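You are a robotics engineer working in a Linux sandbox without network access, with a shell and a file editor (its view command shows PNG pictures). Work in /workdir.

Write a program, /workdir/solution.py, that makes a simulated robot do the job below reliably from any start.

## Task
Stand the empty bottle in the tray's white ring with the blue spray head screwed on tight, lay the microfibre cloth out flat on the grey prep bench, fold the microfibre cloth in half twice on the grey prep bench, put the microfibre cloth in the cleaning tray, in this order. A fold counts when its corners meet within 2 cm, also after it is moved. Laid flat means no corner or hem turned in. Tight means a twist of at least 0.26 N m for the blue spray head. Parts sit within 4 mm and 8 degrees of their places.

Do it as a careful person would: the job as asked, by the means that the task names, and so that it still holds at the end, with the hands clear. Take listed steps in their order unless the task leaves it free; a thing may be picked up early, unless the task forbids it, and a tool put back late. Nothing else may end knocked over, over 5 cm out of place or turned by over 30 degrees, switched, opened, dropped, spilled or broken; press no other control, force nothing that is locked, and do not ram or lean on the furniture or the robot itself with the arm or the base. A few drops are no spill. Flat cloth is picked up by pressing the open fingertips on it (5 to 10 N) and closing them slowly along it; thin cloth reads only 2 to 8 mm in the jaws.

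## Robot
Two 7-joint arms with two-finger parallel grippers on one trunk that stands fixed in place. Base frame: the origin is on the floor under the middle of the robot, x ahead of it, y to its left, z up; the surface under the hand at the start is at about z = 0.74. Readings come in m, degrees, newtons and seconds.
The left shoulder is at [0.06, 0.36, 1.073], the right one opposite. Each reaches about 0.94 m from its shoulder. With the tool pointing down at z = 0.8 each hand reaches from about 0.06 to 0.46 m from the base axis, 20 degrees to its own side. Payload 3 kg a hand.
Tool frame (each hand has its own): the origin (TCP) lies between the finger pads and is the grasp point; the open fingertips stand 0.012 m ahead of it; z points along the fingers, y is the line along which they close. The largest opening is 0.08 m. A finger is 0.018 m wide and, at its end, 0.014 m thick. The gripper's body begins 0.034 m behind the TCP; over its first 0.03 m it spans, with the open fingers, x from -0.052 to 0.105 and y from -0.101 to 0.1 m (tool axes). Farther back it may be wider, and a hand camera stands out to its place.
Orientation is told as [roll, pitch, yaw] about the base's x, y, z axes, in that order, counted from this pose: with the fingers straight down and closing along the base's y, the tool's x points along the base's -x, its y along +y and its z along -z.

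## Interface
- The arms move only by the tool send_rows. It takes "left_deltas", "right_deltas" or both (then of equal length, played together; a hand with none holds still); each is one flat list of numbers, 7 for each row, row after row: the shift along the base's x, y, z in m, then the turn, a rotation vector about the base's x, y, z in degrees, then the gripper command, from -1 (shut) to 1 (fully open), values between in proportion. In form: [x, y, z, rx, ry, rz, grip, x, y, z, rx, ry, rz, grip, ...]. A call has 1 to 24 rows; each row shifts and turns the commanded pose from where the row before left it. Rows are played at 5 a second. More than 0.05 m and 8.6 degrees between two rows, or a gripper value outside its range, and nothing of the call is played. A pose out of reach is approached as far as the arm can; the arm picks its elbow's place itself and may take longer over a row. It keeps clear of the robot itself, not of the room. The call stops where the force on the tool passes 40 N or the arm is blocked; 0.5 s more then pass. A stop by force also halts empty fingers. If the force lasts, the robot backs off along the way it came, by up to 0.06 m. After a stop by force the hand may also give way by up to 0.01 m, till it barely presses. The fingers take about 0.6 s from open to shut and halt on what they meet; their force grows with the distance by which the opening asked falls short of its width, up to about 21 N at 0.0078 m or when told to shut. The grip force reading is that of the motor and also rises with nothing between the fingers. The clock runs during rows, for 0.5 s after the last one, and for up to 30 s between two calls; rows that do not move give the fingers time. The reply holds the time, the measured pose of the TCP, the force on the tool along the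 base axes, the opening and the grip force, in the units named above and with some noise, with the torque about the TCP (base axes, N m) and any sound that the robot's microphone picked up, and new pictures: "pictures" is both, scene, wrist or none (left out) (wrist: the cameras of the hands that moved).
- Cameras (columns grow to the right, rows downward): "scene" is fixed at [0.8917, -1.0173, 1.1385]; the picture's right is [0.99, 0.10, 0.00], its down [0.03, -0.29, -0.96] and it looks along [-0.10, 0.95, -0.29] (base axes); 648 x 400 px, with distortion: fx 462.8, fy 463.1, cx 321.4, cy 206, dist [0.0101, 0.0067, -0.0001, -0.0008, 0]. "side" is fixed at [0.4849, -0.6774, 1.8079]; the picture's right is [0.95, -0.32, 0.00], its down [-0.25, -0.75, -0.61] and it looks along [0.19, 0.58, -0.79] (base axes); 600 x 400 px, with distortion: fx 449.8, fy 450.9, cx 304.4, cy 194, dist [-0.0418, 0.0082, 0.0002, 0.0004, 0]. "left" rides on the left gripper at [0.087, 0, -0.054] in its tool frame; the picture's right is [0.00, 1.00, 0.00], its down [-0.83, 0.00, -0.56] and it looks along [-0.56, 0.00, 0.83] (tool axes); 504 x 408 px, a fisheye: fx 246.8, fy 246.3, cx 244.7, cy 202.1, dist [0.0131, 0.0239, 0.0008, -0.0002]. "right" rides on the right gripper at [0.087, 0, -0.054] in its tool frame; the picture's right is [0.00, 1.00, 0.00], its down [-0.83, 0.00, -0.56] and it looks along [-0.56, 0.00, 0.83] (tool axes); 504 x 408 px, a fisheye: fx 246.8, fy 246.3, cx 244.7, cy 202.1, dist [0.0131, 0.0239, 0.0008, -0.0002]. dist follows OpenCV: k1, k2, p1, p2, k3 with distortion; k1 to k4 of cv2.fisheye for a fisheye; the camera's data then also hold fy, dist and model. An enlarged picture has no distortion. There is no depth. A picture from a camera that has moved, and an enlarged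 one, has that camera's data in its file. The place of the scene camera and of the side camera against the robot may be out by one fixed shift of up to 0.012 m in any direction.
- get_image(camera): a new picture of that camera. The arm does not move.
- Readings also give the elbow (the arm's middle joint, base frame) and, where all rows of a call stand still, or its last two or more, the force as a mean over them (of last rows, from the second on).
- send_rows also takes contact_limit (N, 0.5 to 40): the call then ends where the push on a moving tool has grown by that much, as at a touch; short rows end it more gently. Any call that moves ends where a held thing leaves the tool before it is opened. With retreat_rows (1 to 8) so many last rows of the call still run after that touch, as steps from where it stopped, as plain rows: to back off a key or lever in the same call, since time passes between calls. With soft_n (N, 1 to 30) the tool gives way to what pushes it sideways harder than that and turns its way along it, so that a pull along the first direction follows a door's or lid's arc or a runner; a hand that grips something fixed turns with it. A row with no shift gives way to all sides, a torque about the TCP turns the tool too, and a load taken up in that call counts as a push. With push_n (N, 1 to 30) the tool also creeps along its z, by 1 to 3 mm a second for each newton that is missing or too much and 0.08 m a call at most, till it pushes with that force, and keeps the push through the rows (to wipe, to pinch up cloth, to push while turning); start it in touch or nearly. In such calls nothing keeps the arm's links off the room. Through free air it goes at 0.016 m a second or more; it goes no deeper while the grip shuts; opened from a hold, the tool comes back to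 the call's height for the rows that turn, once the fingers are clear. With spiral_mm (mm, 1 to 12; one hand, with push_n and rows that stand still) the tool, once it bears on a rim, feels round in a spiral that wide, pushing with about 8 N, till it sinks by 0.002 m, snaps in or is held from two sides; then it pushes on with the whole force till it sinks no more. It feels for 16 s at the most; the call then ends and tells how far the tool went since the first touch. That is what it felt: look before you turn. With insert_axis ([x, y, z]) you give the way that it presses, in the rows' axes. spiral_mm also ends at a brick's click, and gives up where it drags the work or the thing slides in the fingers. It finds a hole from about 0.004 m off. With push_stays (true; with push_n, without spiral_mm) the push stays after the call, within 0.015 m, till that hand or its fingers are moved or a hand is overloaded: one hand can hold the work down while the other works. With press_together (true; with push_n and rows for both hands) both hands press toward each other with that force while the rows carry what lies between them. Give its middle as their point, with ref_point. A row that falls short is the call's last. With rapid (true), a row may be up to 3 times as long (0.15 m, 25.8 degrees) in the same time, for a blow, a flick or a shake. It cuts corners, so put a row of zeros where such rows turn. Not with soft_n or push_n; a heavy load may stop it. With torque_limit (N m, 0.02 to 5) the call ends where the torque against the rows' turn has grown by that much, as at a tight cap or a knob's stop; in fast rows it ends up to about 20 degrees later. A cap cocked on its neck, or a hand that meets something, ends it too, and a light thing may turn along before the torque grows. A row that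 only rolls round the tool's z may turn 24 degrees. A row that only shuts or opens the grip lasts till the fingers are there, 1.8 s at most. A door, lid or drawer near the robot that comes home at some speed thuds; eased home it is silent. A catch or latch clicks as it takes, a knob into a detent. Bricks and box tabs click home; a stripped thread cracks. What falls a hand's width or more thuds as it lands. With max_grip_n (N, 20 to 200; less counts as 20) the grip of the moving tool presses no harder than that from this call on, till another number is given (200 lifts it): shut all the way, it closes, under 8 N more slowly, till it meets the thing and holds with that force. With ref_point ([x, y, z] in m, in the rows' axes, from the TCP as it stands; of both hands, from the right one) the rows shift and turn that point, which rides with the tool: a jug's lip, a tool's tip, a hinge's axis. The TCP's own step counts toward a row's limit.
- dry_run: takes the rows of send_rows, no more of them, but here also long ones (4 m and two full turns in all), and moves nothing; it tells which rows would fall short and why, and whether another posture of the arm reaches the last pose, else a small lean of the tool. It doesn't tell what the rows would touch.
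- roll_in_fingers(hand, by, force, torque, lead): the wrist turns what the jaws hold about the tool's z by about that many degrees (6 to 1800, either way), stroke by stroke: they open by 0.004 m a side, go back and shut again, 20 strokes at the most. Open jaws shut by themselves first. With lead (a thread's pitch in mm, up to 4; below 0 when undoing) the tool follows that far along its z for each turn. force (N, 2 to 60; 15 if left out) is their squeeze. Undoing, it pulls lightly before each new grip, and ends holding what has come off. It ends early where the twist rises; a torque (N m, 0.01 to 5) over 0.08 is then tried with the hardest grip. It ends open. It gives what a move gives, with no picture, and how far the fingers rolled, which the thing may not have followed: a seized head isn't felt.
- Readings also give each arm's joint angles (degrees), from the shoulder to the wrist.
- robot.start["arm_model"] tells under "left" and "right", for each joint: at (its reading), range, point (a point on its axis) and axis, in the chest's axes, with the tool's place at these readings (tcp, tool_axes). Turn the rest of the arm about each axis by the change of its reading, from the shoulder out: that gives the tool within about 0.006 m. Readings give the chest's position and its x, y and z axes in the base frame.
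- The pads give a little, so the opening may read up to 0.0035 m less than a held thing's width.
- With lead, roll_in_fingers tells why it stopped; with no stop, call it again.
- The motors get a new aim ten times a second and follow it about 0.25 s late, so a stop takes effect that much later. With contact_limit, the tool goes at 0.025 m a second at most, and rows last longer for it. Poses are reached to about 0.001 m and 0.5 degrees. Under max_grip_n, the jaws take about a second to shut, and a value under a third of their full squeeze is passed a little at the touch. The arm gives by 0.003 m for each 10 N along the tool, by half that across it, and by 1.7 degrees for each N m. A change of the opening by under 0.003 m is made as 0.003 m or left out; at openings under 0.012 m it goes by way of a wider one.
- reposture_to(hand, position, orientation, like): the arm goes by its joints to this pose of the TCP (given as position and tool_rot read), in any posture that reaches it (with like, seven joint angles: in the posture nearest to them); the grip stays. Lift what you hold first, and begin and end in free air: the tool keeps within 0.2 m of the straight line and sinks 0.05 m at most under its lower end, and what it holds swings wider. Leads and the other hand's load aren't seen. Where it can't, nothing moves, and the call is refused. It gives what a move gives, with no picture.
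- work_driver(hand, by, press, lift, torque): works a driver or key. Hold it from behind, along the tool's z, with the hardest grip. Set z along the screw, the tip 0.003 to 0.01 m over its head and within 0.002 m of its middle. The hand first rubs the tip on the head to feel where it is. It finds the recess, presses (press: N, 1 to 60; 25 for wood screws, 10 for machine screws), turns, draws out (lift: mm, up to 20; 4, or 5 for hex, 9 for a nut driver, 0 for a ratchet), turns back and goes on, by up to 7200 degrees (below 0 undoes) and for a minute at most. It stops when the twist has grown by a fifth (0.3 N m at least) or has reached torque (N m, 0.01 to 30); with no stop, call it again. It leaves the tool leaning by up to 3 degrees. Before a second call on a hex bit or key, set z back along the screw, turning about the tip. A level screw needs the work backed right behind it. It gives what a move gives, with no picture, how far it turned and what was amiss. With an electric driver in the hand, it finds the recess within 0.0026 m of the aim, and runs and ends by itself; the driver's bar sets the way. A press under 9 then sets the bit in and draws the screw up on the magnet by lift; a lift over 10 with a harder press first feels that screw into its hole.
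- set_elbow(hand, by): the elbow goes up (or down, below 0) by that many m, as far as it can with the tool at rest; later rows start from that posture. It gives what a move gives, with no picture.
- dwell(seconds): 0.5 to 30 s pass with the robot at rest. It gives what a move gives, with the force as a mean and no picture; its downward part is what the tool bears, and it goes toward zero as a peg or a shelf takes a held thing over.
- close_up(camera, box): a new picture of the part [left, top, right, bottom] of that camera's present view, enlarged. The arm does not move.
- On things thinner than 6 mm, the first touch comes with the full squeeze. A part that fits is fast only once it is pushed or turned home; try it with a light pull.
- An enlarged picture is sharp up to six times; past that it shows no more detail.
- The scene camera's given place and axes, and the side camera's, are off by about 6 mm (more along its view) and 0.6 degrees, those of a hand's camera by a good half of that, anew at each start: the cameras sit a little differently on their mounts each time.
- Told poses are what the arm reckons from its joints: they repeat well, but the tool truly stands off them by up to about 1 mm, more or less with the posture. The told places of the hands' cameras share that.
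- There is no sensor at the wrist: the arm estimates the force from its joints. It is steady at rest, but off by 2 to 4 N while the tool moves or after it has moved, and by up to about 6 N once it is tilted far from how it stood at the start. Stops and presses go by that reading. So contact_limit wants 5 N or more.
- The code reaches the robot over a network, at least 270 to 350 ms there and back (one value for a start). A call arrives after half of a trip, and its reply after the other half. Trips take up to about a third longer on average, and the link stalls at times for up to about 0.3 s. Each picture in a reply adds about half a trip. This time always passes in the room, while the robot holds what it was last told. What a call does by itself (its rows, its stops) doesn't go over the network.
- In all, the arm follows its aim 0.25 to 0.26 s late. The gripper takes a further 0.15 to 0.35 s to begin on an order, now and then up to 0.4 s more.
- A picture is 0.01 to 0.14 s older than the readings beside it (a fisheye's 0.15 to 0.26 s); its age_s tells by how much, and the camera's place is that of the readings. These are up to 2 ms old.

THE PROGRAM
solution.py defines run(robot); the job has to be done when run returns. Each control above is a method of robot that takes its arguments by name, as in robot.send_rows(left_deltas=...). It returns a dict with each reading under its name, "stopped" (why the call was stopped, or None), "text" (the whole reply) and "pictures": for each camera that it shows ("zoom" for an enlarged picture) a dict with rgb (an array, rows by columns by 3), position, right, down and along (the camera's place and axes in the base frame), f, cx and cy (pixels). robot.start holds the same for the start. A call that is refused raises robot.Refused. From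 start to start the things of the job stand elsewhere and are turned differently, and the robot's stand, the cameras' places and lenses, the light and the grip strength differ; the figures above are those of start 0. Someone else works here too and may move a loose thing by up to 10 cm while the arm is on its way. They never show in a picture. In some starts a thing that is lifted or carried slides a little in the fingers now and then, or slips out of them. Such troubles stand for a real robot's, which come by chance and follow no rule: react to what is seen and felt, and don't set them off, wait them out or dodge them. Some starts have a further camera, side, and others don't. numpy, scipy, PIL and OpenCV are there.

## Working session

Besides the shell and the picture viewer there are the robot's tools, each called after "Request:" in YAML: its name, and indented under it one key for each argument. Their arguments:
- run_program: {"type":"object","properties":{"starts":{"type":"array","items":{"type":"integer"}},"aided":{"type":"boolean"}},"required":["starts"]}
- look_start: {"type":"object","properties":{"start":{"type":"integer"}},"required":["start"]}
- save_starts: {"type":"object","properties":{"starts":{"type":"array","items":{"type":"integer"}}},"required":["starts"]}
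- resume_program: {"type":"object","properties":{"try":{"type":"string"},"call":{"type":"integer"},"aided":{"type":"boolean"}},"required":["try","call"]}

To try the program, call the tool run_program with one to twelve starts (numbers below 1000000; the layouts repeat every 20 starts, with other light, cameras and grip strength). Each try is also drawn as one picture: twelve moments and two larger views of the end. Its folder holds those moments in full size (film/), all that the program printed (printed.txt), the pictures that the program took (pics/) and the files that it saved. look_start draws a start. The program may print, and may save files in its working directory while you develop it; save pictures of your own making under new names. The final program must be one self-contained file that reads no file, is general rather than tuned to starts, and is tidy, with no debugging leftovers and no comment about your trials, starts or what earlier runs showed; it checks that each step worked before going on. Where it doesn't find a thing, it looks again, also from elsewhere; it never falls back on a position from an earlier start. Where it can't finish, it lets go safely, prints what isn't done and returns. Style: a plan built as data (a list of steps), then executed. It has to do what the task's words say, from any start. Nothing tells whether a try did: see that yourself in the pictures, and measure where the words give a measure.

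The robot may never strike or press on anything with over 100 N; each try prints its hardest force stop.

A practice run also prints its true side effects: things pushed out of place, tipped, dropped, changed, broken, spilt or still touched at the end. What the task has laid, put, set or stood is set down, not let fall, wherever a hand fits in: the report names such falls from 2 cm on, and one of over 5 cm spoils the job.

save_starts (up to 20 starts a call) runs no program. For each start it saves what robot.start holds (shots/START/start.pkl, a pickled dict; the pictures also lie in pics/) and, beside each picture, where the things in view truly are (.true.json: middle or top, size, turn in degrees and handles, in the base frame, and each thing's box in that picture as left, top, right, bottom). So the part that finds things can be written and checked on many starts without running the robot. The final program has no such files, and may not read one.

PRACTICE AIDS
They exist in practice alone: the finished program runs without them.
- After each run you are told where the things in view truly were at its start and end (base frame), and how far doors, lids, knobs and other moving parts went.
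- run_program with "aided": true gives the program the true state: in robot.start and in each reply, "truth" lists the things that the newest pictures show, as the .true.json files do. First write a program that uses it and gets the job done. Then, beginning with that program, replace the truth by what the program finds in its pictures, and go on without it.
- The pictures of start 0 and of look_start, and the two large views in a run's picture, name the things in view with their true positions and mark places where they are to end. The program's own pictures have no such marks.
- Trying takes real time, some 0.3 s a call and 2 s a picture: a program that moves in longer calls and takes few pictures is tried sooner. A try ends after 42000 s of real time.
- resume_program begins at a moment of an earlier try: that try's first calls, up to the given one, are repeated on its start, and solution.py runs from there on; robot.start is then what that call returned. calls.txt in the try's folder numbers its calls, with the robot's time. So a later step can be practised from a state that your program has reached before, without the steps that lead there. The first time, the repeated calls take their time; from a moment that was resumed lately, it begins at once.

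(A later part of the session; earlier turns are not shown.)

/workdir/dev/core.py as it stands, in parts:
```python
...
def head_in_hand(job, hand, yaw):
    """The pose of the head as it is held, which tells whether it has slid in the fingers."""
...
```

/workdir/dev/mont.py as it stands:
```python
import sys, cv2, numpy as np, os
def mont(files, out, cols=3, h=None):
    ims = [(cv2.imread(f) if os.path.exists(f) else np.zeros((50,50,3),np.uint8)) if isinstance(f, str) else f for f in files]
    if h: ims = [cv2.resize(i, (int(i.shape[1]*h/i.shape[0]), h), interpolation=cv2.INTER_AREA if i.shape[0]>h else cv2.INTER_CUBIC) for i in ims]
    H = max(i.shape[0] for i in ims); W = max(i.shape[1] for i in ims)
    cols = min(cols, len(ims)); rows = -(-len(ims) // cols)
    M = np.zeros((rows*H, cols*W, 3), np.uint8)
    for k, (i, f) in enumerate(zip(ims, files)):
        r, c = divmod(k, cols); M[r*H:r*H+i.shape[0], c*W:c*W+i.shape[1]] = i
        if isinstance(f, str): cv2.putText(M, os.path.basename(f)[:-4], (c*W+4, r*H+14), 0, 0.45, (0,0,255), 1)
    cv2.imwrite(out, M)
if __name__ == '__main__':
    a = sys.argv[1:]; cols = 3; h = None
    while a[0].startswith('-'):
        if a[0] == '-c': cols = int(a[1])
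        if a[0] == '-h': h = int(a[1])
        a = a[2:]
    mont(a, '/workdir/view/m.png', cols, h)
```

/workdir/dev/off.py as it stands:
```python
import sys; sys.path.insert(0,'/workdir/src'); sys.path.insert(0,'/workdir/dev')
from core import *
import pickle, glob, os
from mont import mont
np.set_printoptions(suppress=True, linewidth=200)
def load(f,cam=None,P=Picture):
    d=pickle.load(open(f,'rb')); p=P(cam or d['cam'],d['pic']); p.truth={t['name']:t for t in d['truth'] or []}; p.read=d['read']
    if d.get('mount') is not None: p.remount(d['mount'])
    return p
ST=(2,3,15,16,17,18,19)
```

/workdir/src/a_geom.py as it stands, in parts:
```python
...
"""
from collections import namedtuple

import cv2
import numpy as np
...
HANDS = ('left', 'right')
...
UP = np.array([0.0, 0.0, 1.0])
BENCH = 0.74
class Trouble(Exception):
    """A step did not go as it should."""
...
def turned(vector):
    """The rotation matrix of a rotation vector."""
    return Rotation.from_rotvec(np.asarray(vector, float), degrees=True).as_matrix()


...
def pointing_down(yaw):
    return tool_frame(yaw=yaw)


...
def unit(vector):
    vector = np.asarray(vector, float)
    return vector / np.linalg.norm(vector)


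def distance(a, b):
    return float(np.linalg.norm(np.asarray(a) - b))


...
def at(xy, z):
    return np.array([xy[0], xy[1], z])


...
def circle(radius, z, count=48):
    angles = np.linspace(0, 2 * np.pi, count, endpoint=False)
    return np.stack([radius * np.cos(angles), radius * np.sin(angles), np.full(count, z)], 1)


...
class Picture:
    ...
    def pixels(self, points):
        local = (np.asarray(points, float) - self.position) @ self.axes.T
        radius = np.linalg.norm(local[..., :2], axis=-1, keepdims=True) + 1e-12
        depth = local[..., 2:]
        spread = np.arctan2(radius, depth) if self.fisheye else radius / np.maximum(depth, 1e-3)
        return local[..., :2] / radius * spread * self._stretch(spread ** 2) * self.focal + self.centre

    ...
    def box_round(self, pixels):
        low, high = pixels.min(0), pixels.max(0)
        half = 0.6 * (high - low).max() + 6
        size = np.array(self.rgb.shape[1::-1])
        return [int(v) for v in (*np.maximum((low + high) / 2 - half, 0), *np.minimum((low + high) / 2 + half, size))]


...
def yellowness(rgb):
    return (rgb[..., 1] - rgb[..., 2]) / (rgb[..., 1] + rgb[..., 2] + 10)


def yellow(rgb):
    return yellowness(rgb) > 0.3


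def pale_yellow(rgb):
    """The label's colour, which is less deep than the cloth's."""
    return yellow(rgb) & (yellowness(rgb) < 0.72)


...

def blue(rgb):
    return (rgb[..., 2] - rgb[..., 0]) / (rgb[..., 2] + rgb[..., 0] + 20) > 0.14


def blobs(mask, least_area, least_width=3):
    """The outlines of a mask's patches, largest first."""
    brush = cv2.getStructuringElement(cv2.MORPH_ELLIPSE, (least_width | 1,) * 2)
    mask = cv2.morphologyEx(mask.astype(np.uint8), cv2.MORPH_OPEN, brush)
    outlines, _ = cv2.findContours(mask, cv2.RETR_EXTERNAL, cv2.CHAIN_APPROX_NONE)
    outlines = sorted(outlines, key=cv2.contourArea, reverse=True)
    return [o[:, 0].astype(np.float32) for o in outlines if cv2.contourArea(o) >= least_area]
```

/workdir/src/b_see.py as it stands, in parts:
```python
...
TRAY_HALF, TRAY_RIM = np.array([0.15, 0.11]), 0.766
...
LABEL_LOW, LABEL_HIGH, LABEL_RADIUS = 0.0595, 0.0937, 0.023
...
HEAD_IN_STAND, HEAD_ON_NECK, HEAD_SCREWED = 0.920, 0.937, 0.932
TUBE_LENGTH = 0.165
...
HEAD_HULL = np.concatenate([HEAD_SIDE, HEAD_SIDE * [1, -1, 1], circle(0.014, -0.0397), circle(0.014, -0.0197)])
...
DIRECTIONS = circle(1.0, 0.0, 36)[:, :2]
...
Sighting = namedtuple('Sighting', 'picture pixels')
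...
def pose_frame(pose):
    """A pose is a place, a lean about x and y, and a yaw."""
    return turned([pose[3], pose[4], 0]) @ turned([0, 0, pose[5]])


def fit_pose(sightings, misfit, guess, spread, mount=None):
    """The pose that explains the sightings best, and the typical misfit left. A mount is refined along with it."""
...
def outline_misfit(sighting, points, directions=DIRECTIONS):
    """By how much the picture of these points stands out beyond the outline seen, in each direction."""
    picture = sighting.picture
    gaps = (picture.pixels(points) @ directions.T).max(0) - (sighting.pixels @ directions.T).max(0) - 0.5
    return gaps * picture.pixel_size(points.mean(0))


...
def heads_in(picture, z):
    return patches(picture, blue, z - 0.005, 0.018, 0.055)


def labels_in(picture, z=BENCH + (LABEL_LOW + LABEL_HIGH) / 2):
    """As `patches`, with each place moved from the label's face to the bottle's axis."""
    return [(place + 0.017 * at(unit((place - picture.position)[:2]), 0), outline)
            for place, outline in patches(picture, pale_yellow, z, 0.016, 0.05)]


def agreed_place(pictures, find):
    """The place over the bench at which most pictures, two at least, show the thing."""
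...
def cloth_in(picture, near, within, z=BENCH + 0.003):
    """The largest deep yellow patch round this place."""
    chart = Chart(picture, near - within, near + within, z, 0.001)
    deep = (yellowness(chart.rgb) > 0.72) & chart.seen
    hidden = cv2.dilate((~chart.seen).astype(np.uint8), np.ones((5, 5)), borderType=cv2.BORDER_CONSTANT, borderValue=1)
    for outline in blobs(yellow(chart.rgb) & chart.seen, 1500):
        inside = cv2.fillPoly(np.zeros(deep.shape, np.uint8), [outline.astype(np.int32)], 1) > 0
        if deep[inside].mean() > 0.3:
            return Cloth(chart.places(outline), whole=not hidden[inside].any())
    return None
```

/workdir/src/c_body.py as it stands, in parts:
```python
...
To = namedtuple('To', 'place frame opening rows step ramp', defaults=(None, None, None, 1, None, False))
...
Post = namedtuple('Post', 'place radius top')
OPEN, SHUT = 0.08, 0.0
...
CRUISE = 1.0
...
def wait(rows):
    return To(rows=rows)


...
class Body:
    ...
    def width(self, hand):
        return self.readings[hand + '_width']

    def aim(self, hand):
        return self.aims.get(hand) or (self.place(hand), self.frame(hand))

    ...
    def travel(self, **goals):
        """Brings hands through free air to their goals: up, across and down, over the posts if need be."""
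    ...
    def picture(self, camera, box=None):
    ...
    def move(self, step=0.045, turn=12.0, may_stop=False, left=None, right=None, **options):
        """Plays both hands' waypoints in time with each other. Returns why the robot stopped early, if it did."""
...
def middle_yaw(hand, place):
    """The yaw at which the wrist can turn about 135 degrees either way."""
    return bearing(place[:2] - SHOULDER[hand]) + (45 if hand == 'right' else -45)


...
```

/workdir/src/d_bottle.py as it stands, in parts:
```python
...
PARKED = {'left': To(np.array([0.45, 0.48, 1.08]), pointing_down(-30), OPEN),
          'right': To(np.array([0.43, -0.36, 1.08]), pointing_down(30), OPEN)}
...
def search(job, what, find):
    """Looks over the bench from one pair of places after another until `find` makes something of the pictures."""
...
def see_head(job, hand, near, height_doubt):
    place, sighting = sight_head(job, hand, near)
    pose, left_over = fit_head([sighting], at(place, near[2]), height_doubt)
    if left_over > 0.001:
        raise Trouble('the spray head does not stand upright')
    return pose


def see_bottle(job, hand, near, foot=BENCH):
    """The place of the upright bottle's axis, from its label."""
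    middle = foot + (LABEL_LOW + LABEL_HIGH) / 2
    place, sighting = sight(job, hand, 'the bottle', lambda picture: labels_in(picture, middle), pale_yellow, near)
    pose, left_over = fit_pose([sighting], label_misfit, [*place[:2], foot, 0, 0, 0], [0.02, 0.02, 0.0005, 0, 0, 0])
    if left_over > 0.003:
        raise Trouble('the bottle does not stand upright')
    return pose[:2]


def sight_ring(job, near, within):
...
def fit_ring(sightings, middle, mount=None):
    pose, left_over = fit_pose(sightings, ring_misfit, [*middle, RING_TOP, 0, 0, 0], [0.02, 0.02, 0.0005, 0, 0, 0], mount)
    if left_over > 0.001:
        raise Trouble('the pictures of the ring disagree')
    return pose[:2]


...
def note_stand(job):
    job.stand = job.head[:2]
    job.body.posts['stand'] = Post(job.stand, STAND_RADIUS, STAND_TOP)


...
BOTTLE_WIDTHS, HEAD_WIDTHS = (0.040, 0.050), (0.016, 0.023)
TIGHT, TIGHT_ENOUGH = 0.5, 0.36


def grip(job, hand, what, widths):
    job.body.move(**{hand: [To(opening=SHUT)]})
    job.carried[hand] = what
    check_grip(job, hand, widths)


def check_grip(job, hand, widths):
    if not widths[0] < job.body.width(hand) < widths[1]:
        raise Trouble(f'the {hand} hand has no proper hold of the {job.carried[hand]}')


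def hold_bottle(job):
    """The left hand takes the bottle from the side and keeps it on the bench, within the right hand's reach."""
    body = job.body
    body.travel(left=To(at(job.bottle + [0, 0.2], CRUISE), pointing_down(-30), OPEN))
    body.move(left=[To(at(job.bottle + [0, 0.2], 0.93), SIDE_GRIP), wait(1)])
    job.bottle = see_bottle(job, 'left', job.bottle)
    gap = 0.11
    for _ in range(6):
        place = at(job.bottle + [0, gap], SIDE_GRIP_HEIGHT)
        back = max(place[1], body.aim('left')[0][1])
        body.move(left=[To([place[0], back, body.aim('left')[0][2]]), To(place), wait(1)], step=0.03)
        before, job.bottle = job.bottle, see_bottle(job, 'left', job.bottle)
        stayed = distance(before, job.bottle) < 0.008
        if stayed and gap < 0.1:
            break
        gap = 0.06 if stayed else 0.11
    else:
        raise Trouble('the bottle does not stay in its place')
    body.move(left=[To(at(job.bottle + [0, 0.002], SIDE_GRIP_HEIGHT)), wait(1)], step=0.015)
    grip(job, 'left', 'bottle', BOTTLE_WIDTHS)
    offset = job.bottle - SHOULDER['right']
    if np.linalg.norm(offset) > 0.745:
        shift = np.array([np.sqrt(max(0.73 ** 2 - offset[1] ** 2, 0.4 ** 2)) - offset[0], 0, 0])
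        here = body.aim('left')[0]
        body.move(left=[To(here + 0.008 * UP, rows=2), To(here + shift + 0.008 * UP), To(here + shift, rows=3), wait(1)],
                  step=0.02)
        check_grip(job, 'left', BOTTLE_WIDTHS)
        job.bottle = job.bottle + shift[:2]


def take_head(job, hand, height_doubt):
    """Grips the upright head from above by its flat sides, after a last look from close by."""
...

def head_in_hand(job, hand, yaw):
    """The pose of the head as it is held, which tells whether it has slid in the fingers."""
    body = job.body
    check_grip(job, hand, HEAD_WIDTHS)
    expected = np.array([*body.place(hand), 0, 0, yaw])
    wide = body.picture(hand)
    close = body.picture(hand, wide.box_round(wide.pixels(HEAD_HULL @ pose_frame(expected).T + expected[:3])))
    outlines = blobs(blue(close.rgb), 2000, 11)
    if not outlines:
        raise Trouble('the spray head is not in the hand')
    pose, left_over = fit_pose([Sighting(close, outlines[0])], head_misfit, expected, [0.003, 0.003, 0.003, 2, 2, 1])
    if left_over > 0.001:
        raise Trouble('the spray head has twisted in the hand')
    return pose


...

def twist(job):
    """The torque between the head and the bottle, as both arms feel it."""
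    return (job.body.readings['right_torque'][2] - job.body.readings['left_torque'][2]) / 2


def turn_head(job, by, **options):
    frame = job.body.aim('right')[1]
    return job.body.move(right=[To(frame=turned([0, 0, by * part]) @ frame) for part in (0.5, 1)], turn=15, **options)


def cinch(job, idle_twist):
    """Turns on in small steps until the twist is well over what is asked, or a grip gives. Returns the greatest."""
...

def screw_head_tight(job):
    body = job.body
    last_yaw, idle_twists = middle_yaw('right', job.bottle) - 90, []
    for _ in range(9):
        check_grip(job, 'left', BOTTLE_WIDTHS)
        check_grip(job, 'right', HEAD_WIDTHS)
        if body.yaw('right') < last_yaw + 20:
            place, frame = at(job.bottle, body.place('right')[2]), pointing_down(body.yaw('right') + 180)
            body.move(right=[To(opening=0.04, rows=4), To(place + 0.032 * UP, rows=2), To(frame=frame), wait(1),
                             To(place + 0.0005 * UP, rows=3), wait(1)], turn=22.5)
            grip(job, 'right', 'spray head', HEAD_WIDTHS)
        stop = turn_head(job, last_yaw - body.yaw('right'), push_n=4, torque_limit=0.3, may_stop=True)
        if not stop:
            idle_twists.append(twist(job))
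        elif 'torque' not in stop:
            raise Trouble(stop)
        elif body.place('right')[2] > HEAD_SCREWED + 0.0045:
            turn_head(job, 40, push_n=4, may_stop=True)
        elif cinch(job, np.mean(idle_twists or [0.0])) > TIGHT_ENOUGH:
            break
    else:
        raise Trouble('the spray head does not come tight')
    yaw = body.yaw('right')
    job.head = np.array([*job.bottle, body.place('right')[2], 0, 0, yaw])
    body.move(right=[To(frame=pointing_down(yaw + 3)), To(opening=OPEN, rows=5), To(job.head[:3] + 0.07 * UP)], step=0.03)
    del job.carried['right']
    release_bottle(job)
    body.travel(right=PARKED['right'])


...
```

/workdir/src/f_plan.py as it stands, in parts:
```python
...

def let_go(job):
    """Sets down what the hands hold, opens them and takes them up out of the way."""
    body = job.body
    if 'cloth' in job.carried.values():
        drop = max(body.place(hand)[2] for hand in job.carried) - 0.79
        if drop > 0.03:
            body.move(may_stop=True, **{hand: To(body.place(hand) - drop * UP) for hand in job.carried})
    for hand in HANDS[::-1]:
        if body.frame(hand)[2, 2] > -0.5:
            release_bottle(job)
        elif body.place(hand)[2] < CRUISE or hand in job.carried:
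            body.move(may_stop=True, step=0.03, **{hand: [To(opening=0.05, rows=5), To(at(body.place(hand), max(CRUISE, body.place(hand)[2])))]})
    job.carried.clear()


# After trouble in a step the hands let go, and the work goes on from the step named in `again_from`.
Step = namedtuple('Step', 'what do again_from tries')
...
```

View /workdir/view/m.png

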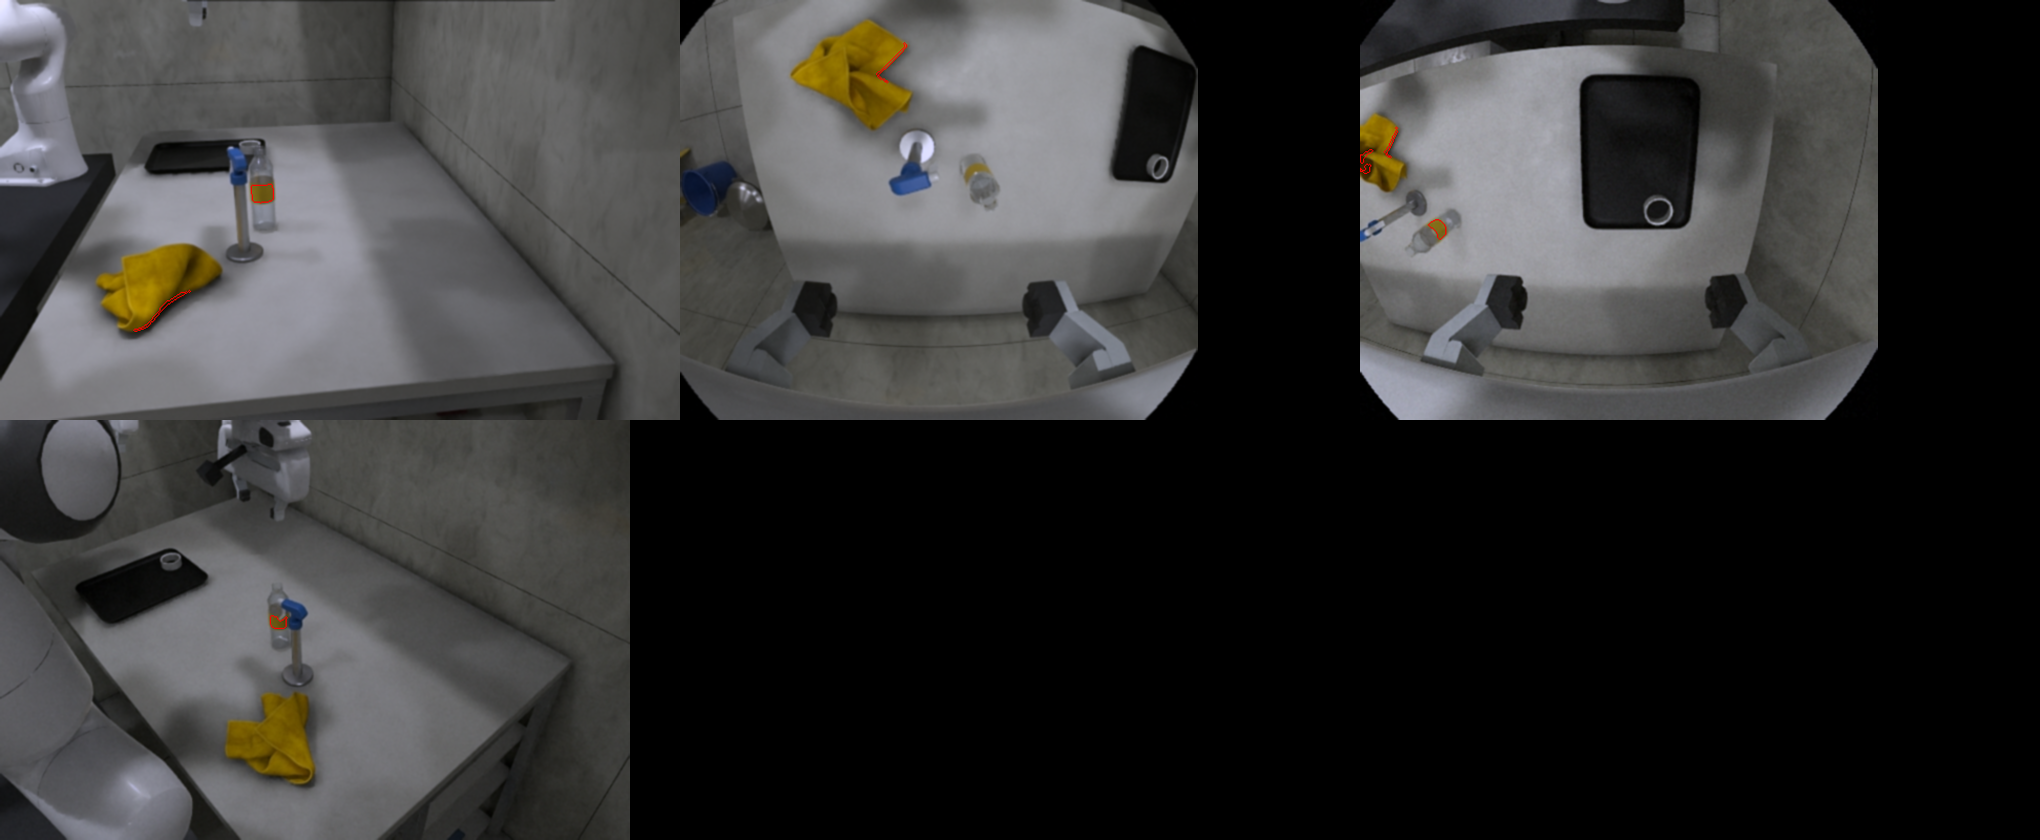

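```bash
cd /workdir; cat > /tmp/t.py <<'E'
import sys; sys.path.insert(0,'/workdir/dev')
from off import *
ims=[]
def blueness(rgb): return (rgb[..., 2] - rgb[..., 0]) / (rgb[..., 2] + rgb[..., 0] + 20)
for f in sorted(glob.glob('/workdir/runs/024_start*/*head_in_hand.pkl')):
    p=load(f)
    if p.fisheye: continue
    h=p.camera; r=p.read
    t=p.truth['blue spray head']
    place=np.array(r[h+'_position']); own=turned([0,0,t['yaw']+180])
    def pts(s): return (HEAD_HULL@pose_frame(s).T+s[:3])@own.T+place
    for th in (0.14,0.10):
        o=np.concatenate(blobs(blueness(p.rgb)>th,800,11))
        s,lo=fit_pose([Sighting(p,o)],lambda si,s: outline_misfit(si,pts(s)),np.zeros(6),[0.004,0.001,0.004,0,5,1])
        print(f[-32:],th,np.round(s[:3]*1000,1),np.round(s[3:],1),round(lo*1000,2),'tube tip',np.round((pose_frame(s)@[0,0,-TUBE_LENGTH]+s[:3])[0]*1000,1))
    b=blueness(p.rgb)
    im=cv2.applyColorMap(np.clip(b*600+40,0,255).astype(np.uint8),cv2.COLORMAP_JET)
    for q in p.pixels(pts(s)): cv2.circle(im,tuple(int(v) for v in q),3,(0,0,0),-1)
    ims.append(im)
mont(ims,'/workdir/view/m.png',6,300)
E
python /tmp/t.py
```

```text
024_start19/032_head_in_hand.pkl 0.14 [1.9 0.7 1.5] [ 0.   2.6 -0.4] 0.48 tube tip -5.7
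024_start19/032_head_in_hand.pkl 0.1 [1.5 0.7 1.8] [ 0.   2.6 -0.4] 0.32 tube tip -5.9
024_start19/040_head_in_hand.pkl 0.14 [ 1.3  0.4 -0.3] [ 0.   1.8 -0.1] 0.52 tube tip -3.9
024_start19/040_head_in_hand.pkl 0.1 [-0.1  0.4  0.1] [ 0.   0.3 -0.6] 0.56 tube tip -0.8
/024_start2/032_head_in_hand.pkl 0.14 [ 2.6 -0.6 -1.3] [ 0.   4.7 -1.1] 0.64 tube tip -10.8
/024_start2/032_head_in_hand.pkl 0.1 [ 0.8 -0.6  0.2] [ 0.   3.8 -0.2] 0.51 tube tip -10.0
/024_start8/032_head_in_hand.pkl 0.14 [ 0.9 -0.3  0.2] [ 0.   2.7 -0.3] 0.63 tube tip -6.9
/024_start8/032_head_in_hand.pkl 0.1 [ 0.5 -0.2  0.6] [ 0.   2.9 -0.3] 0.56 tube tip -7.8
/024_start8/040_head_in_hand.pkl 0.14 [ 1.2 -0.5  0.7] [0.  1.7 0.1] 0.6 tube tip -3.7
/024_start8/040_head_in_hand.pkl 0.1 [ 0.  -0.5  1. ] [ 0.   0.3 -0.5] 0.49 tube tip -0.9
/024_start9/064_head_in_hand.pkl 0.14 [ 1.2 -0.4 -0.8] [ 0.   2.7 -0.2] 1.42 tube tip -6.5
/024_start9/064_head_in_hand.pkl 0.1 [ 0.6 -0.4  0.1] [ 0.   3.1 -0.2] 0.47 tube tip -8.3
```

View /workdir/view/m.png

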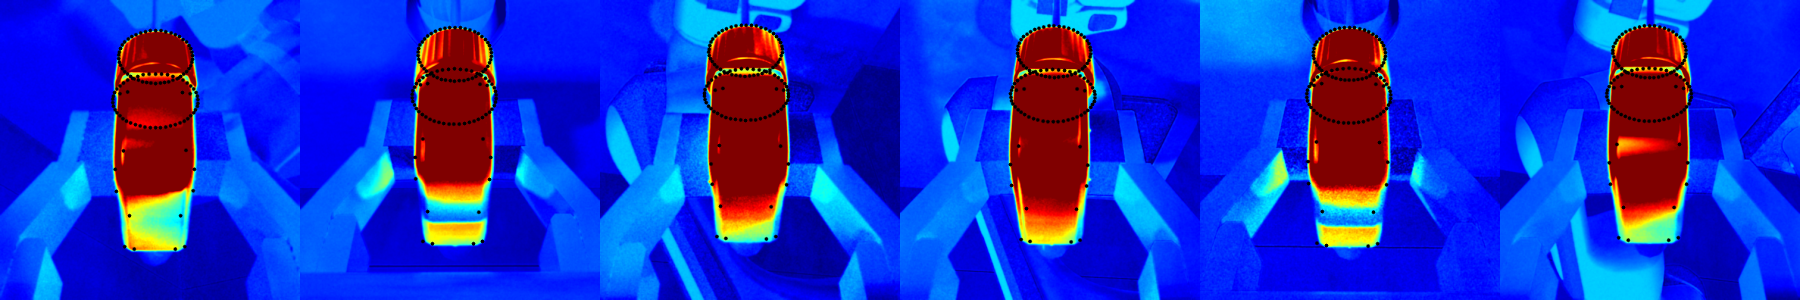

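```bash
cd /workdir; python - <<'E'
import re
def sub(path, old, new, count=1):
    s=open(path).read(); assert old in s, (path, old[:60]); open(path,'w').write(s.replace(old,new,count))
A,B,C,D,E_,F=['src/'+n for n in ('a_geom.py','b_see.py','c_body.py','d_bottle.py','e_cloth.py','f_plan.py')]
sub(A,'''def pale_yellow(rgb):
    """The label's colour, which is less deep than the cloth's."""
    return yellow(rgb) & (yellowness(rgb) < 0.72)
''','''def deep_yellow(rgb):
    return yellowness(rgb) > 0.72


def pale_yellow(rgb):
    """The label's colour, which is less deep than the cloth's, away from the cloth's blurred edges."""
    cloth = cv2.morphologyEx(deep_yellow(rgb).astype(np.uint8), cv2.MORPH_OPEN, np.ones((5, 5)))
    return yellow(rgb) & (cv2.dilate(cloth, np.ones((11, 11))) == 0)
''')
sub(A,'''def blue(rgb):
    return (rgb[..., 2] - rgb[..., 0]) / (rgb[..., 2] + rgb[..., 0] + 20) > 0.14
''','''def blue(rgb, least=0.14):
    return (rgb[..., 2] - rgb[..., 0]) / (rgb[..., 2] + rgb[..., 0] + 20) > least
''')
sub(B,"deep = (yellowness(chart.rgb) > 0.72) & chart.seen","deep = deep_yellow(chart.rgb) & chart.seen")
s=open(D).read()
a=s.index('def head_in_hand'); b=s.index('def twist')
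s=s[:a]+'''def head_in_hand(job):
    """The pose in which the right hand's camera shows the held head, counted in the head's axes from the tool."""
    body = job.body
    check_grip(job, 'right', HEAD_WIDTHS)

    def hull(pose):
        return (HEAD_HULL @ pose_frame(pose).T + pose[:3]) @ turned([0, 0, job.head[5]]).T + body.place('right')

    wide = body.picture('right')
    close = body.picture('right', wide.box_round(wide.pixels(hull(np.zeros(6)))))
    outlines = blobs(blue(close.rgb, 0.1), 800, 11)
    if not outlines:
        raise Trouble('the spray head is not in the hand')
    return fit_pose([Sighting(close, np.concatenate(outlines))], lambda sighting, pose: outline_misfit(sighting, hull(pose)),
                    np.zeros(6), [0.004, 0.001, 0.004, 0, 5, 1])[0]


def lower_to_touch(job, hand, place, force):
    """Goes slowly to a place; tells whether something was met on the way."""
    stop = job.body.move(**{hand: To(place)}, step=0.005, contact_limit=force, may_stop=True)
    if stop and 'force' not in stop:
        raise Trouble(stop)
    return bool(stop)


def set_head_on_neck(job):
    """Draws the head out of its stand and feeds its dip tube into the neck, allowing for a slide in the fingers."""
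    body = job.body
    if distance(job.head[:2], job.bottle) < 0.04:
        take_head(job, 'right', 0.005)
        return
    take_head(job, 'right', 0.001)
    note_stand(job)
    as_gripped, frame, own_axes = head_in_hand(job), body.aim('right')[1], turned([0, 0, job.head[5]])
    body.move(right=[To(at(job.stand, HEAD_IN_STAND + 0.02), step=0.01), To(at(job.stand, TUBE_CLEAR)),
                     To(at(job.bottle, TUBE_CLEAR)), wait(1)], step=0.03)
    slide = head_in_hand(job) - as_gripped
    if np.linalg.norm(slide[:3]) < 0.002 and abs(slide[4]) < 2:
        slide = np.zeros(6)
    for lean in slide[4] + np.array([0, 2.5, -2.5, 5, -5]):
        righting = turned(-lean * own_axes[:, 1])
        offset = -righting @ own_axes @ (slide[:3] * [1, 0, 1])
        body.move(right=[To(at(body.place('right'), TUBE_CLEAR + offset[2])),
                         To(at(job.bottle, TUBE_CLEAR) + offset, righting @ frame), wait(1)], step=0.03)
        lower_to_touch(job, 'right', at(job.bottle, HEAD_ON_NECK - 0.012) + offset, 7)
        check_grip(job, 'right', HEAD_WIDTHS)
        if body.place('right')[2] - offset[2] < HEAD_ON_NECK + 0.014:
            break
    else:
        raise Trouble('the dip tube does not go into the neck')
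    job.head[:3] = at(job.bottle, body.place('right')[2] - offset[2])
    if lean or offset.any():
        body.move(right=[To(opening=0.05, rows=5), To(body.place('right') + 0.05 * UP)], step=0.015)
        take_head(job, 'right', 0.005)


'''+s[b:]
a=s.index('def screw_head_tight')
s=s[:a]+'''def grip_half_a_turn_back(job):
    body = job.body
    place = at(job.bottle, max(body.place('right')[2], HEAD_SCREWED))
    body.move(right=[To(opening=0.045, rows=4), To(place + 0.04 * UP, rows=2), wait(2),
                     To(frame=pointing_down(body.yaw('right') + 180)), wait(3), To(place, rows=4), wait(2)], turn=20)
    grip(job, 'right', 'spray head', HEAD_WIDTHS)


def screw_head_tight(job):
    body = job.body
    last_yaw, idle_twists = middle_yaw('right', job.bottle) - 90, []
    for _ in range(9):
        check_grip(job, 'left', BOTTLE_WIDTHS)
        check_grip(job, 'right', HEAD_WIDTHS)
        if body.yaw('right') < last_yaw + 20:
            grip_half_a_turn_back(job)
        stop = turn_head(job, last_yaw - body.yaw('right'), push_n=4, torque_limit=0.3, may_stop=True)
        if not stop:
            idle_twists.append(twist(job))
        elif 'torque' not in stop:
            raise Trouble(stop)
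        elif body.place('right')[2] > HEAD_SCREWED + 0.0045:
            turn_head(job, 40, push_n=4, may_stop=True)
        elif cinch(job, np.mean(idle_twists or [0.0])) > TIGHT_ENOUGH:
            break
    else:
        raise Trouble('the spray head does not come tight')
    yaw = body.yaw('right')
    job.head = np.array([*job.bottle, HEAD_SCREWED, 0, 0, yaw])
    body.move(right=[To(frame=pointing_down(yaw + 3)), To(opening=OPEN, rows=5), To(job.head[:3] + 0.07 * UP)], step=0.03)
    del job.carried['right']
    release_bottle(job)


def release_bottle(job):
    """Once the right hand has made room, the left one opens, backs away and turns to point down again."""
    body = job.body
    body.travel(right=PARKED['right'])
    place = body.place('left')
    job.carried.pop('left', None)
    body.move(left=[To(opening=OPEN, rows=6), To(place + [0, 0.04, 0], step=0.015), To(place + [0, 0.11, 0]),
                    To(at(place + [0, 0.15, 0], CRUISE)), To(frame=pointing_down(-45))])


def stand_in_ring(job):
    """The left hand carries the bottle by its head, sights the ring once more and feels the foot into it."""
    body = job.body
    near, job.head = job.head, None
    if near is None:
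        near, = search(job, 'the bottle', lambda pictures: [agreed_place(pictures, lambda one: heads_in(one, HEAD_SCREWED))])
    body.travel(left=To(at(near, CRUISE), pointing_down(-30), OPEN))
    job.head = see_head(job, 'left', at(near, HEAD_SCREWED), 0.003)
    take_head(job, 'left', 0.003)
    start, job.head = body.place('left'), None
    tall, rise = HEAD_SCREWED - BENCH, TRAY_RIM + 0.012 - BENCH
    body.move(left=[To(start + rise * UP, step=0.01), To(at(job.ring + [0, -0.08], start[2] + rise), pointing_down(0)),
                    wait(2)], step=0.03)
    check_grip(job, 'left', HEAD_WIDTHS)
    middle, sighting = sight_ring(job, job.ring, 0.14)
    job.ring = fit_ring([sighting], middle)
    foot = see_bottle(job, 'left', body.place('left'), body.place('left')[2] - tall, 0.005)
    axis = unit(body.place('left') - foot - (LABEL_LOW + LABEL_HIGH) / 2 * UP)
    frame = turned(np.degrees(np.cross(axis, UP))) @ body.frame('left')
    tall = body.place('left')[2] - foot[2]
    level, seated = TRAY_RIM + 0.012 + tall, BENCH + 0.004 + tall
    for nudge in [(0, 0)] + [size * way for size in (0.004, 0.008) for way in DIRECTIONS[::9]]:
        body.move(left=[To(at(body.place('left'), level)), To(at(job.ring + nudge, level), frame), wait(1)], step=0.02)
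        lower_to_touch(job, 'left', at(job.ring + nudge, seated - 0.012), 6)
        check_grip(job, 'left', HEAD_WIDTHS)
        if body.place('left')[2] < seated + 0.01:
            break
    else:
        raise Trouble('the bottle does not go into the ring')
    body.move(left=[To(opening=0.05, rows=5), To(at(body.place('left'), CRUISE), opening=OPEN), wait(1)], step=0.015)
    del job.carried['left']
    job.head = see_head(job, 'left', at(job.ring, HEAD_SCREWED + 0.004), 0.003)
    if distance(job.head[:2], job.ring) > 0.008 or job.head[2] > HEAD_SCREWED + 0.012:
        raise Trouble('the bottle does not stand in the ring')
    body.posts['bottle'] = Post(job.ring, 0.04, job.head[2] + 0.013)
'''
open(D,'w').write(s)
sub(D,'''def see_bottle(job, hand, near, foot=BENCH):
    """The place of the upright bottle's axis, from its label."""''','''def see_bottle(job, hand, near, foot=BENCH, height_doubt=0.0005):
    """The place of the upright bottle's foot, from its label."""''')
sub(D,"[0.02, 0.02, 0.0005, 0, 0, 0])\n    if left_over > 0.003:\n        raise Trouble('the bottle does not stand upright')\n    return pose[:2]","[0.02, 0.02, height_doubt, 0, 0, 0])\n    if left_over > 0.003:\n        raise Trouble('the bottle does not stand upright')\n    return pose[:3]")
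sub(D,"    job.bottle = see_bottle(job, 'left', job.bottle)\n","    job.bottle = see_bottle(job, 'left', job.bottle)[:2]\n")
sub(D,"job.bottle, see_bottle(job, 'left', job.bottle)\n","job.bottle, see_bottle(job, 'left', job.bottle)[:2]\n")
sub(D,"TIGHT, TIGHT_ENOUGH = 0.5, 0.36\n","TUBE_CLEAR = HEAD_ON_NECK + TUBE_LENGTH - 0.02\nTIGHT, TIGHT_ENOUGH = 0.5, 0.36\n")
s=open(F).read()
a=s.index('def let_go'); b=s.index('# After trouble')
s=s[:a]+'''def set_down(job, hand):
    """Lowers what a hand holds from above until it rests: the head into its stand, anything else where it is."""
    body, place = job.body, job.body.place(hand)
    if job.carried[hand] == 'spray head' and hand == 'right' and place[2] > HEAD_ON_NECK + 0.014:
        body.move(right=[To(at(place, TUBE_CLEAR)), To(at(job.stand, TUBE_CLEAR)), wait(1)], step=0.03)
    lower_to_touch(job, hand, at(body.place(hand), HEAD_IN_STAND - 0.005), 7)


def let_go(job):
    """Sets down what the hands hold, opens them and takes them up out of the way."""
    body = job.body
    with suppress(Trouble, body.robot.Refused):
        held = [hand for hand in job.carried if body.width(hand) > 0.001 and body.frame(hand)[2, 2] < -0.5]
        if held and job.carried[held[0]] == 'cloth':
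            drop = max(min(body.place(hand)[2] for hand in held) - 0.78, 0)
            body.move(**{hand: To(body.place(hand) - drop * UP) for hand in held})
        elif held:
            set_down(job, held[0])
    job.carried.clear()
    for hand in HANDS[::-1]:
        with suppress(Trouble, body.robot.Refused):
            if body.frame(hand)[2, 2] > -0.5:
                release_bottle(job)
            else:
                place = body.place(hand)
                body.move(step=0.03, **{hand: [To(opening=max(0.05, body.width(hand)), rows=5), To(at(place, max(CRUISE, place[2])))]})


'''+s[b:]
open(F,'w').write(s)
sub(A,"from collections import namedtuple\n","from collections import namedtuple\nfrom contextlib import suppress\n")
E
python dev/build.py dev/hook.py && python -c "
import sys; sys.path.insert(0,'/workdir'); import solution" && cat > /tmp/t.py <<'E'
import sys; sys.path.insert(0,'/workdir/dev')
from off import *
for d in sorted(glob.glob('/workdir/runs/024_start*')):
    fs=sorted(glob.glob(d+'/0[01]*_search.pkl')); ps=[load(f) for f in fs]
    n=len(ps)//2
    for g in (ps[:n],ps[n:]):
        print(d[-8:],agreed_place(g,labels_in), g[-1].truth['empty spray bottle']['centre'],[len(labels_in(p)) for p in g])
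    for f in sorted(glob.glob(d+'/*see_bottle.pkl'))[:8]:
        p=load(f)
        if not p.fisheye:
            a=blobs(pale_yellow(p.rgb),2000,11); b=blobs(yellow(p.rgb)&(yellowness(p.rgb)<0.72),2000,11)
            print('   ',f[-20:],cv2.contourArea(a[0]) if a else 0,cv2.contourArea(b[0]) if b else 0, np.percentile(yellowness(p.rgb)[yellow(p.rgb)],[50,99]).round(2))
E
python /tmp/t.py
```

```text
_start19 [0.59095679 0.14169338 0.8166    ] [0.592, 0.142, 0.822] [1, 2, 1, 1]
_start19 [0.59078998 0.14154768 0.8166    ] [0.592, 0.142, 0.822] [1, 2, 1, 1]
    9/024_see_bottle.pkl 46079.0 46079.0 [0.5  0.53]
    9/026_see_bottle.pkl 91453.0 91453.0 [0.51 0.9 ]
    9/028_see_bottle.pkl 79718.5 79718.5 [0.46 0.54]
4_start2 [0.72323525 0.08528373 0.8166    ] [0.721, 0.084, 0.822] [1, 3, 0, 4]
4_start2 [0.72344951 0.08588805 0.8166    ] [0.721, 0.084, 0.822] [1, 3, 0, 4]
    2/024_see_bottle.pkl 49065.5 49065.5 [0.52 0.54]
    2/026_see_bottle.pkl 95862.5 95842.0 [0.54 0.59]
    2/028_see_bottle.pkl 79937.5 79937.5 [0.5  0.56]
4_start8 [ 0.52872209 -0.01992036  0.8166    ] [0.532, -0.016, 0.822] [1, 1, 1, 2]
4_start8 [ 0.52885371 -0.01398832  0.8166    ] [0.532, -0.016, 0.822] [1, 1, 1, 2]
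    8/024_see_bottle.pkl 50096.5 50096.5 [0.53 0.93]
    8/026_see_bottle.pkl 36158.0 36144.0 [0.6  0.94]
    8/028_see_bottle.pkl 41315.5 41448.5 [0.52 0.94]
4_start9 [ 0.55528204 -0.01803787  0.8166    ] [0.56, -0.019, 0.822] [1, 0, 2, 1]
4_start9 [ 0.55638793 -0.01842941  0.8166    ] [0.56, -0.019, 0.822] [1, 0, 2, 1]
    9/024_see_bottle.pkl 8510.0 10184.0 [0.84 0.94]
    9/026_see_bottle.pkl 6689.5 8178.5 [0.88 0.95]
    9/038_see_bottle.pkl 48669.0 48669.0 [0.53 0.57]
    9/040_see_bottle.pkl 95157.5 95101.0 [0.53 0.59]
```

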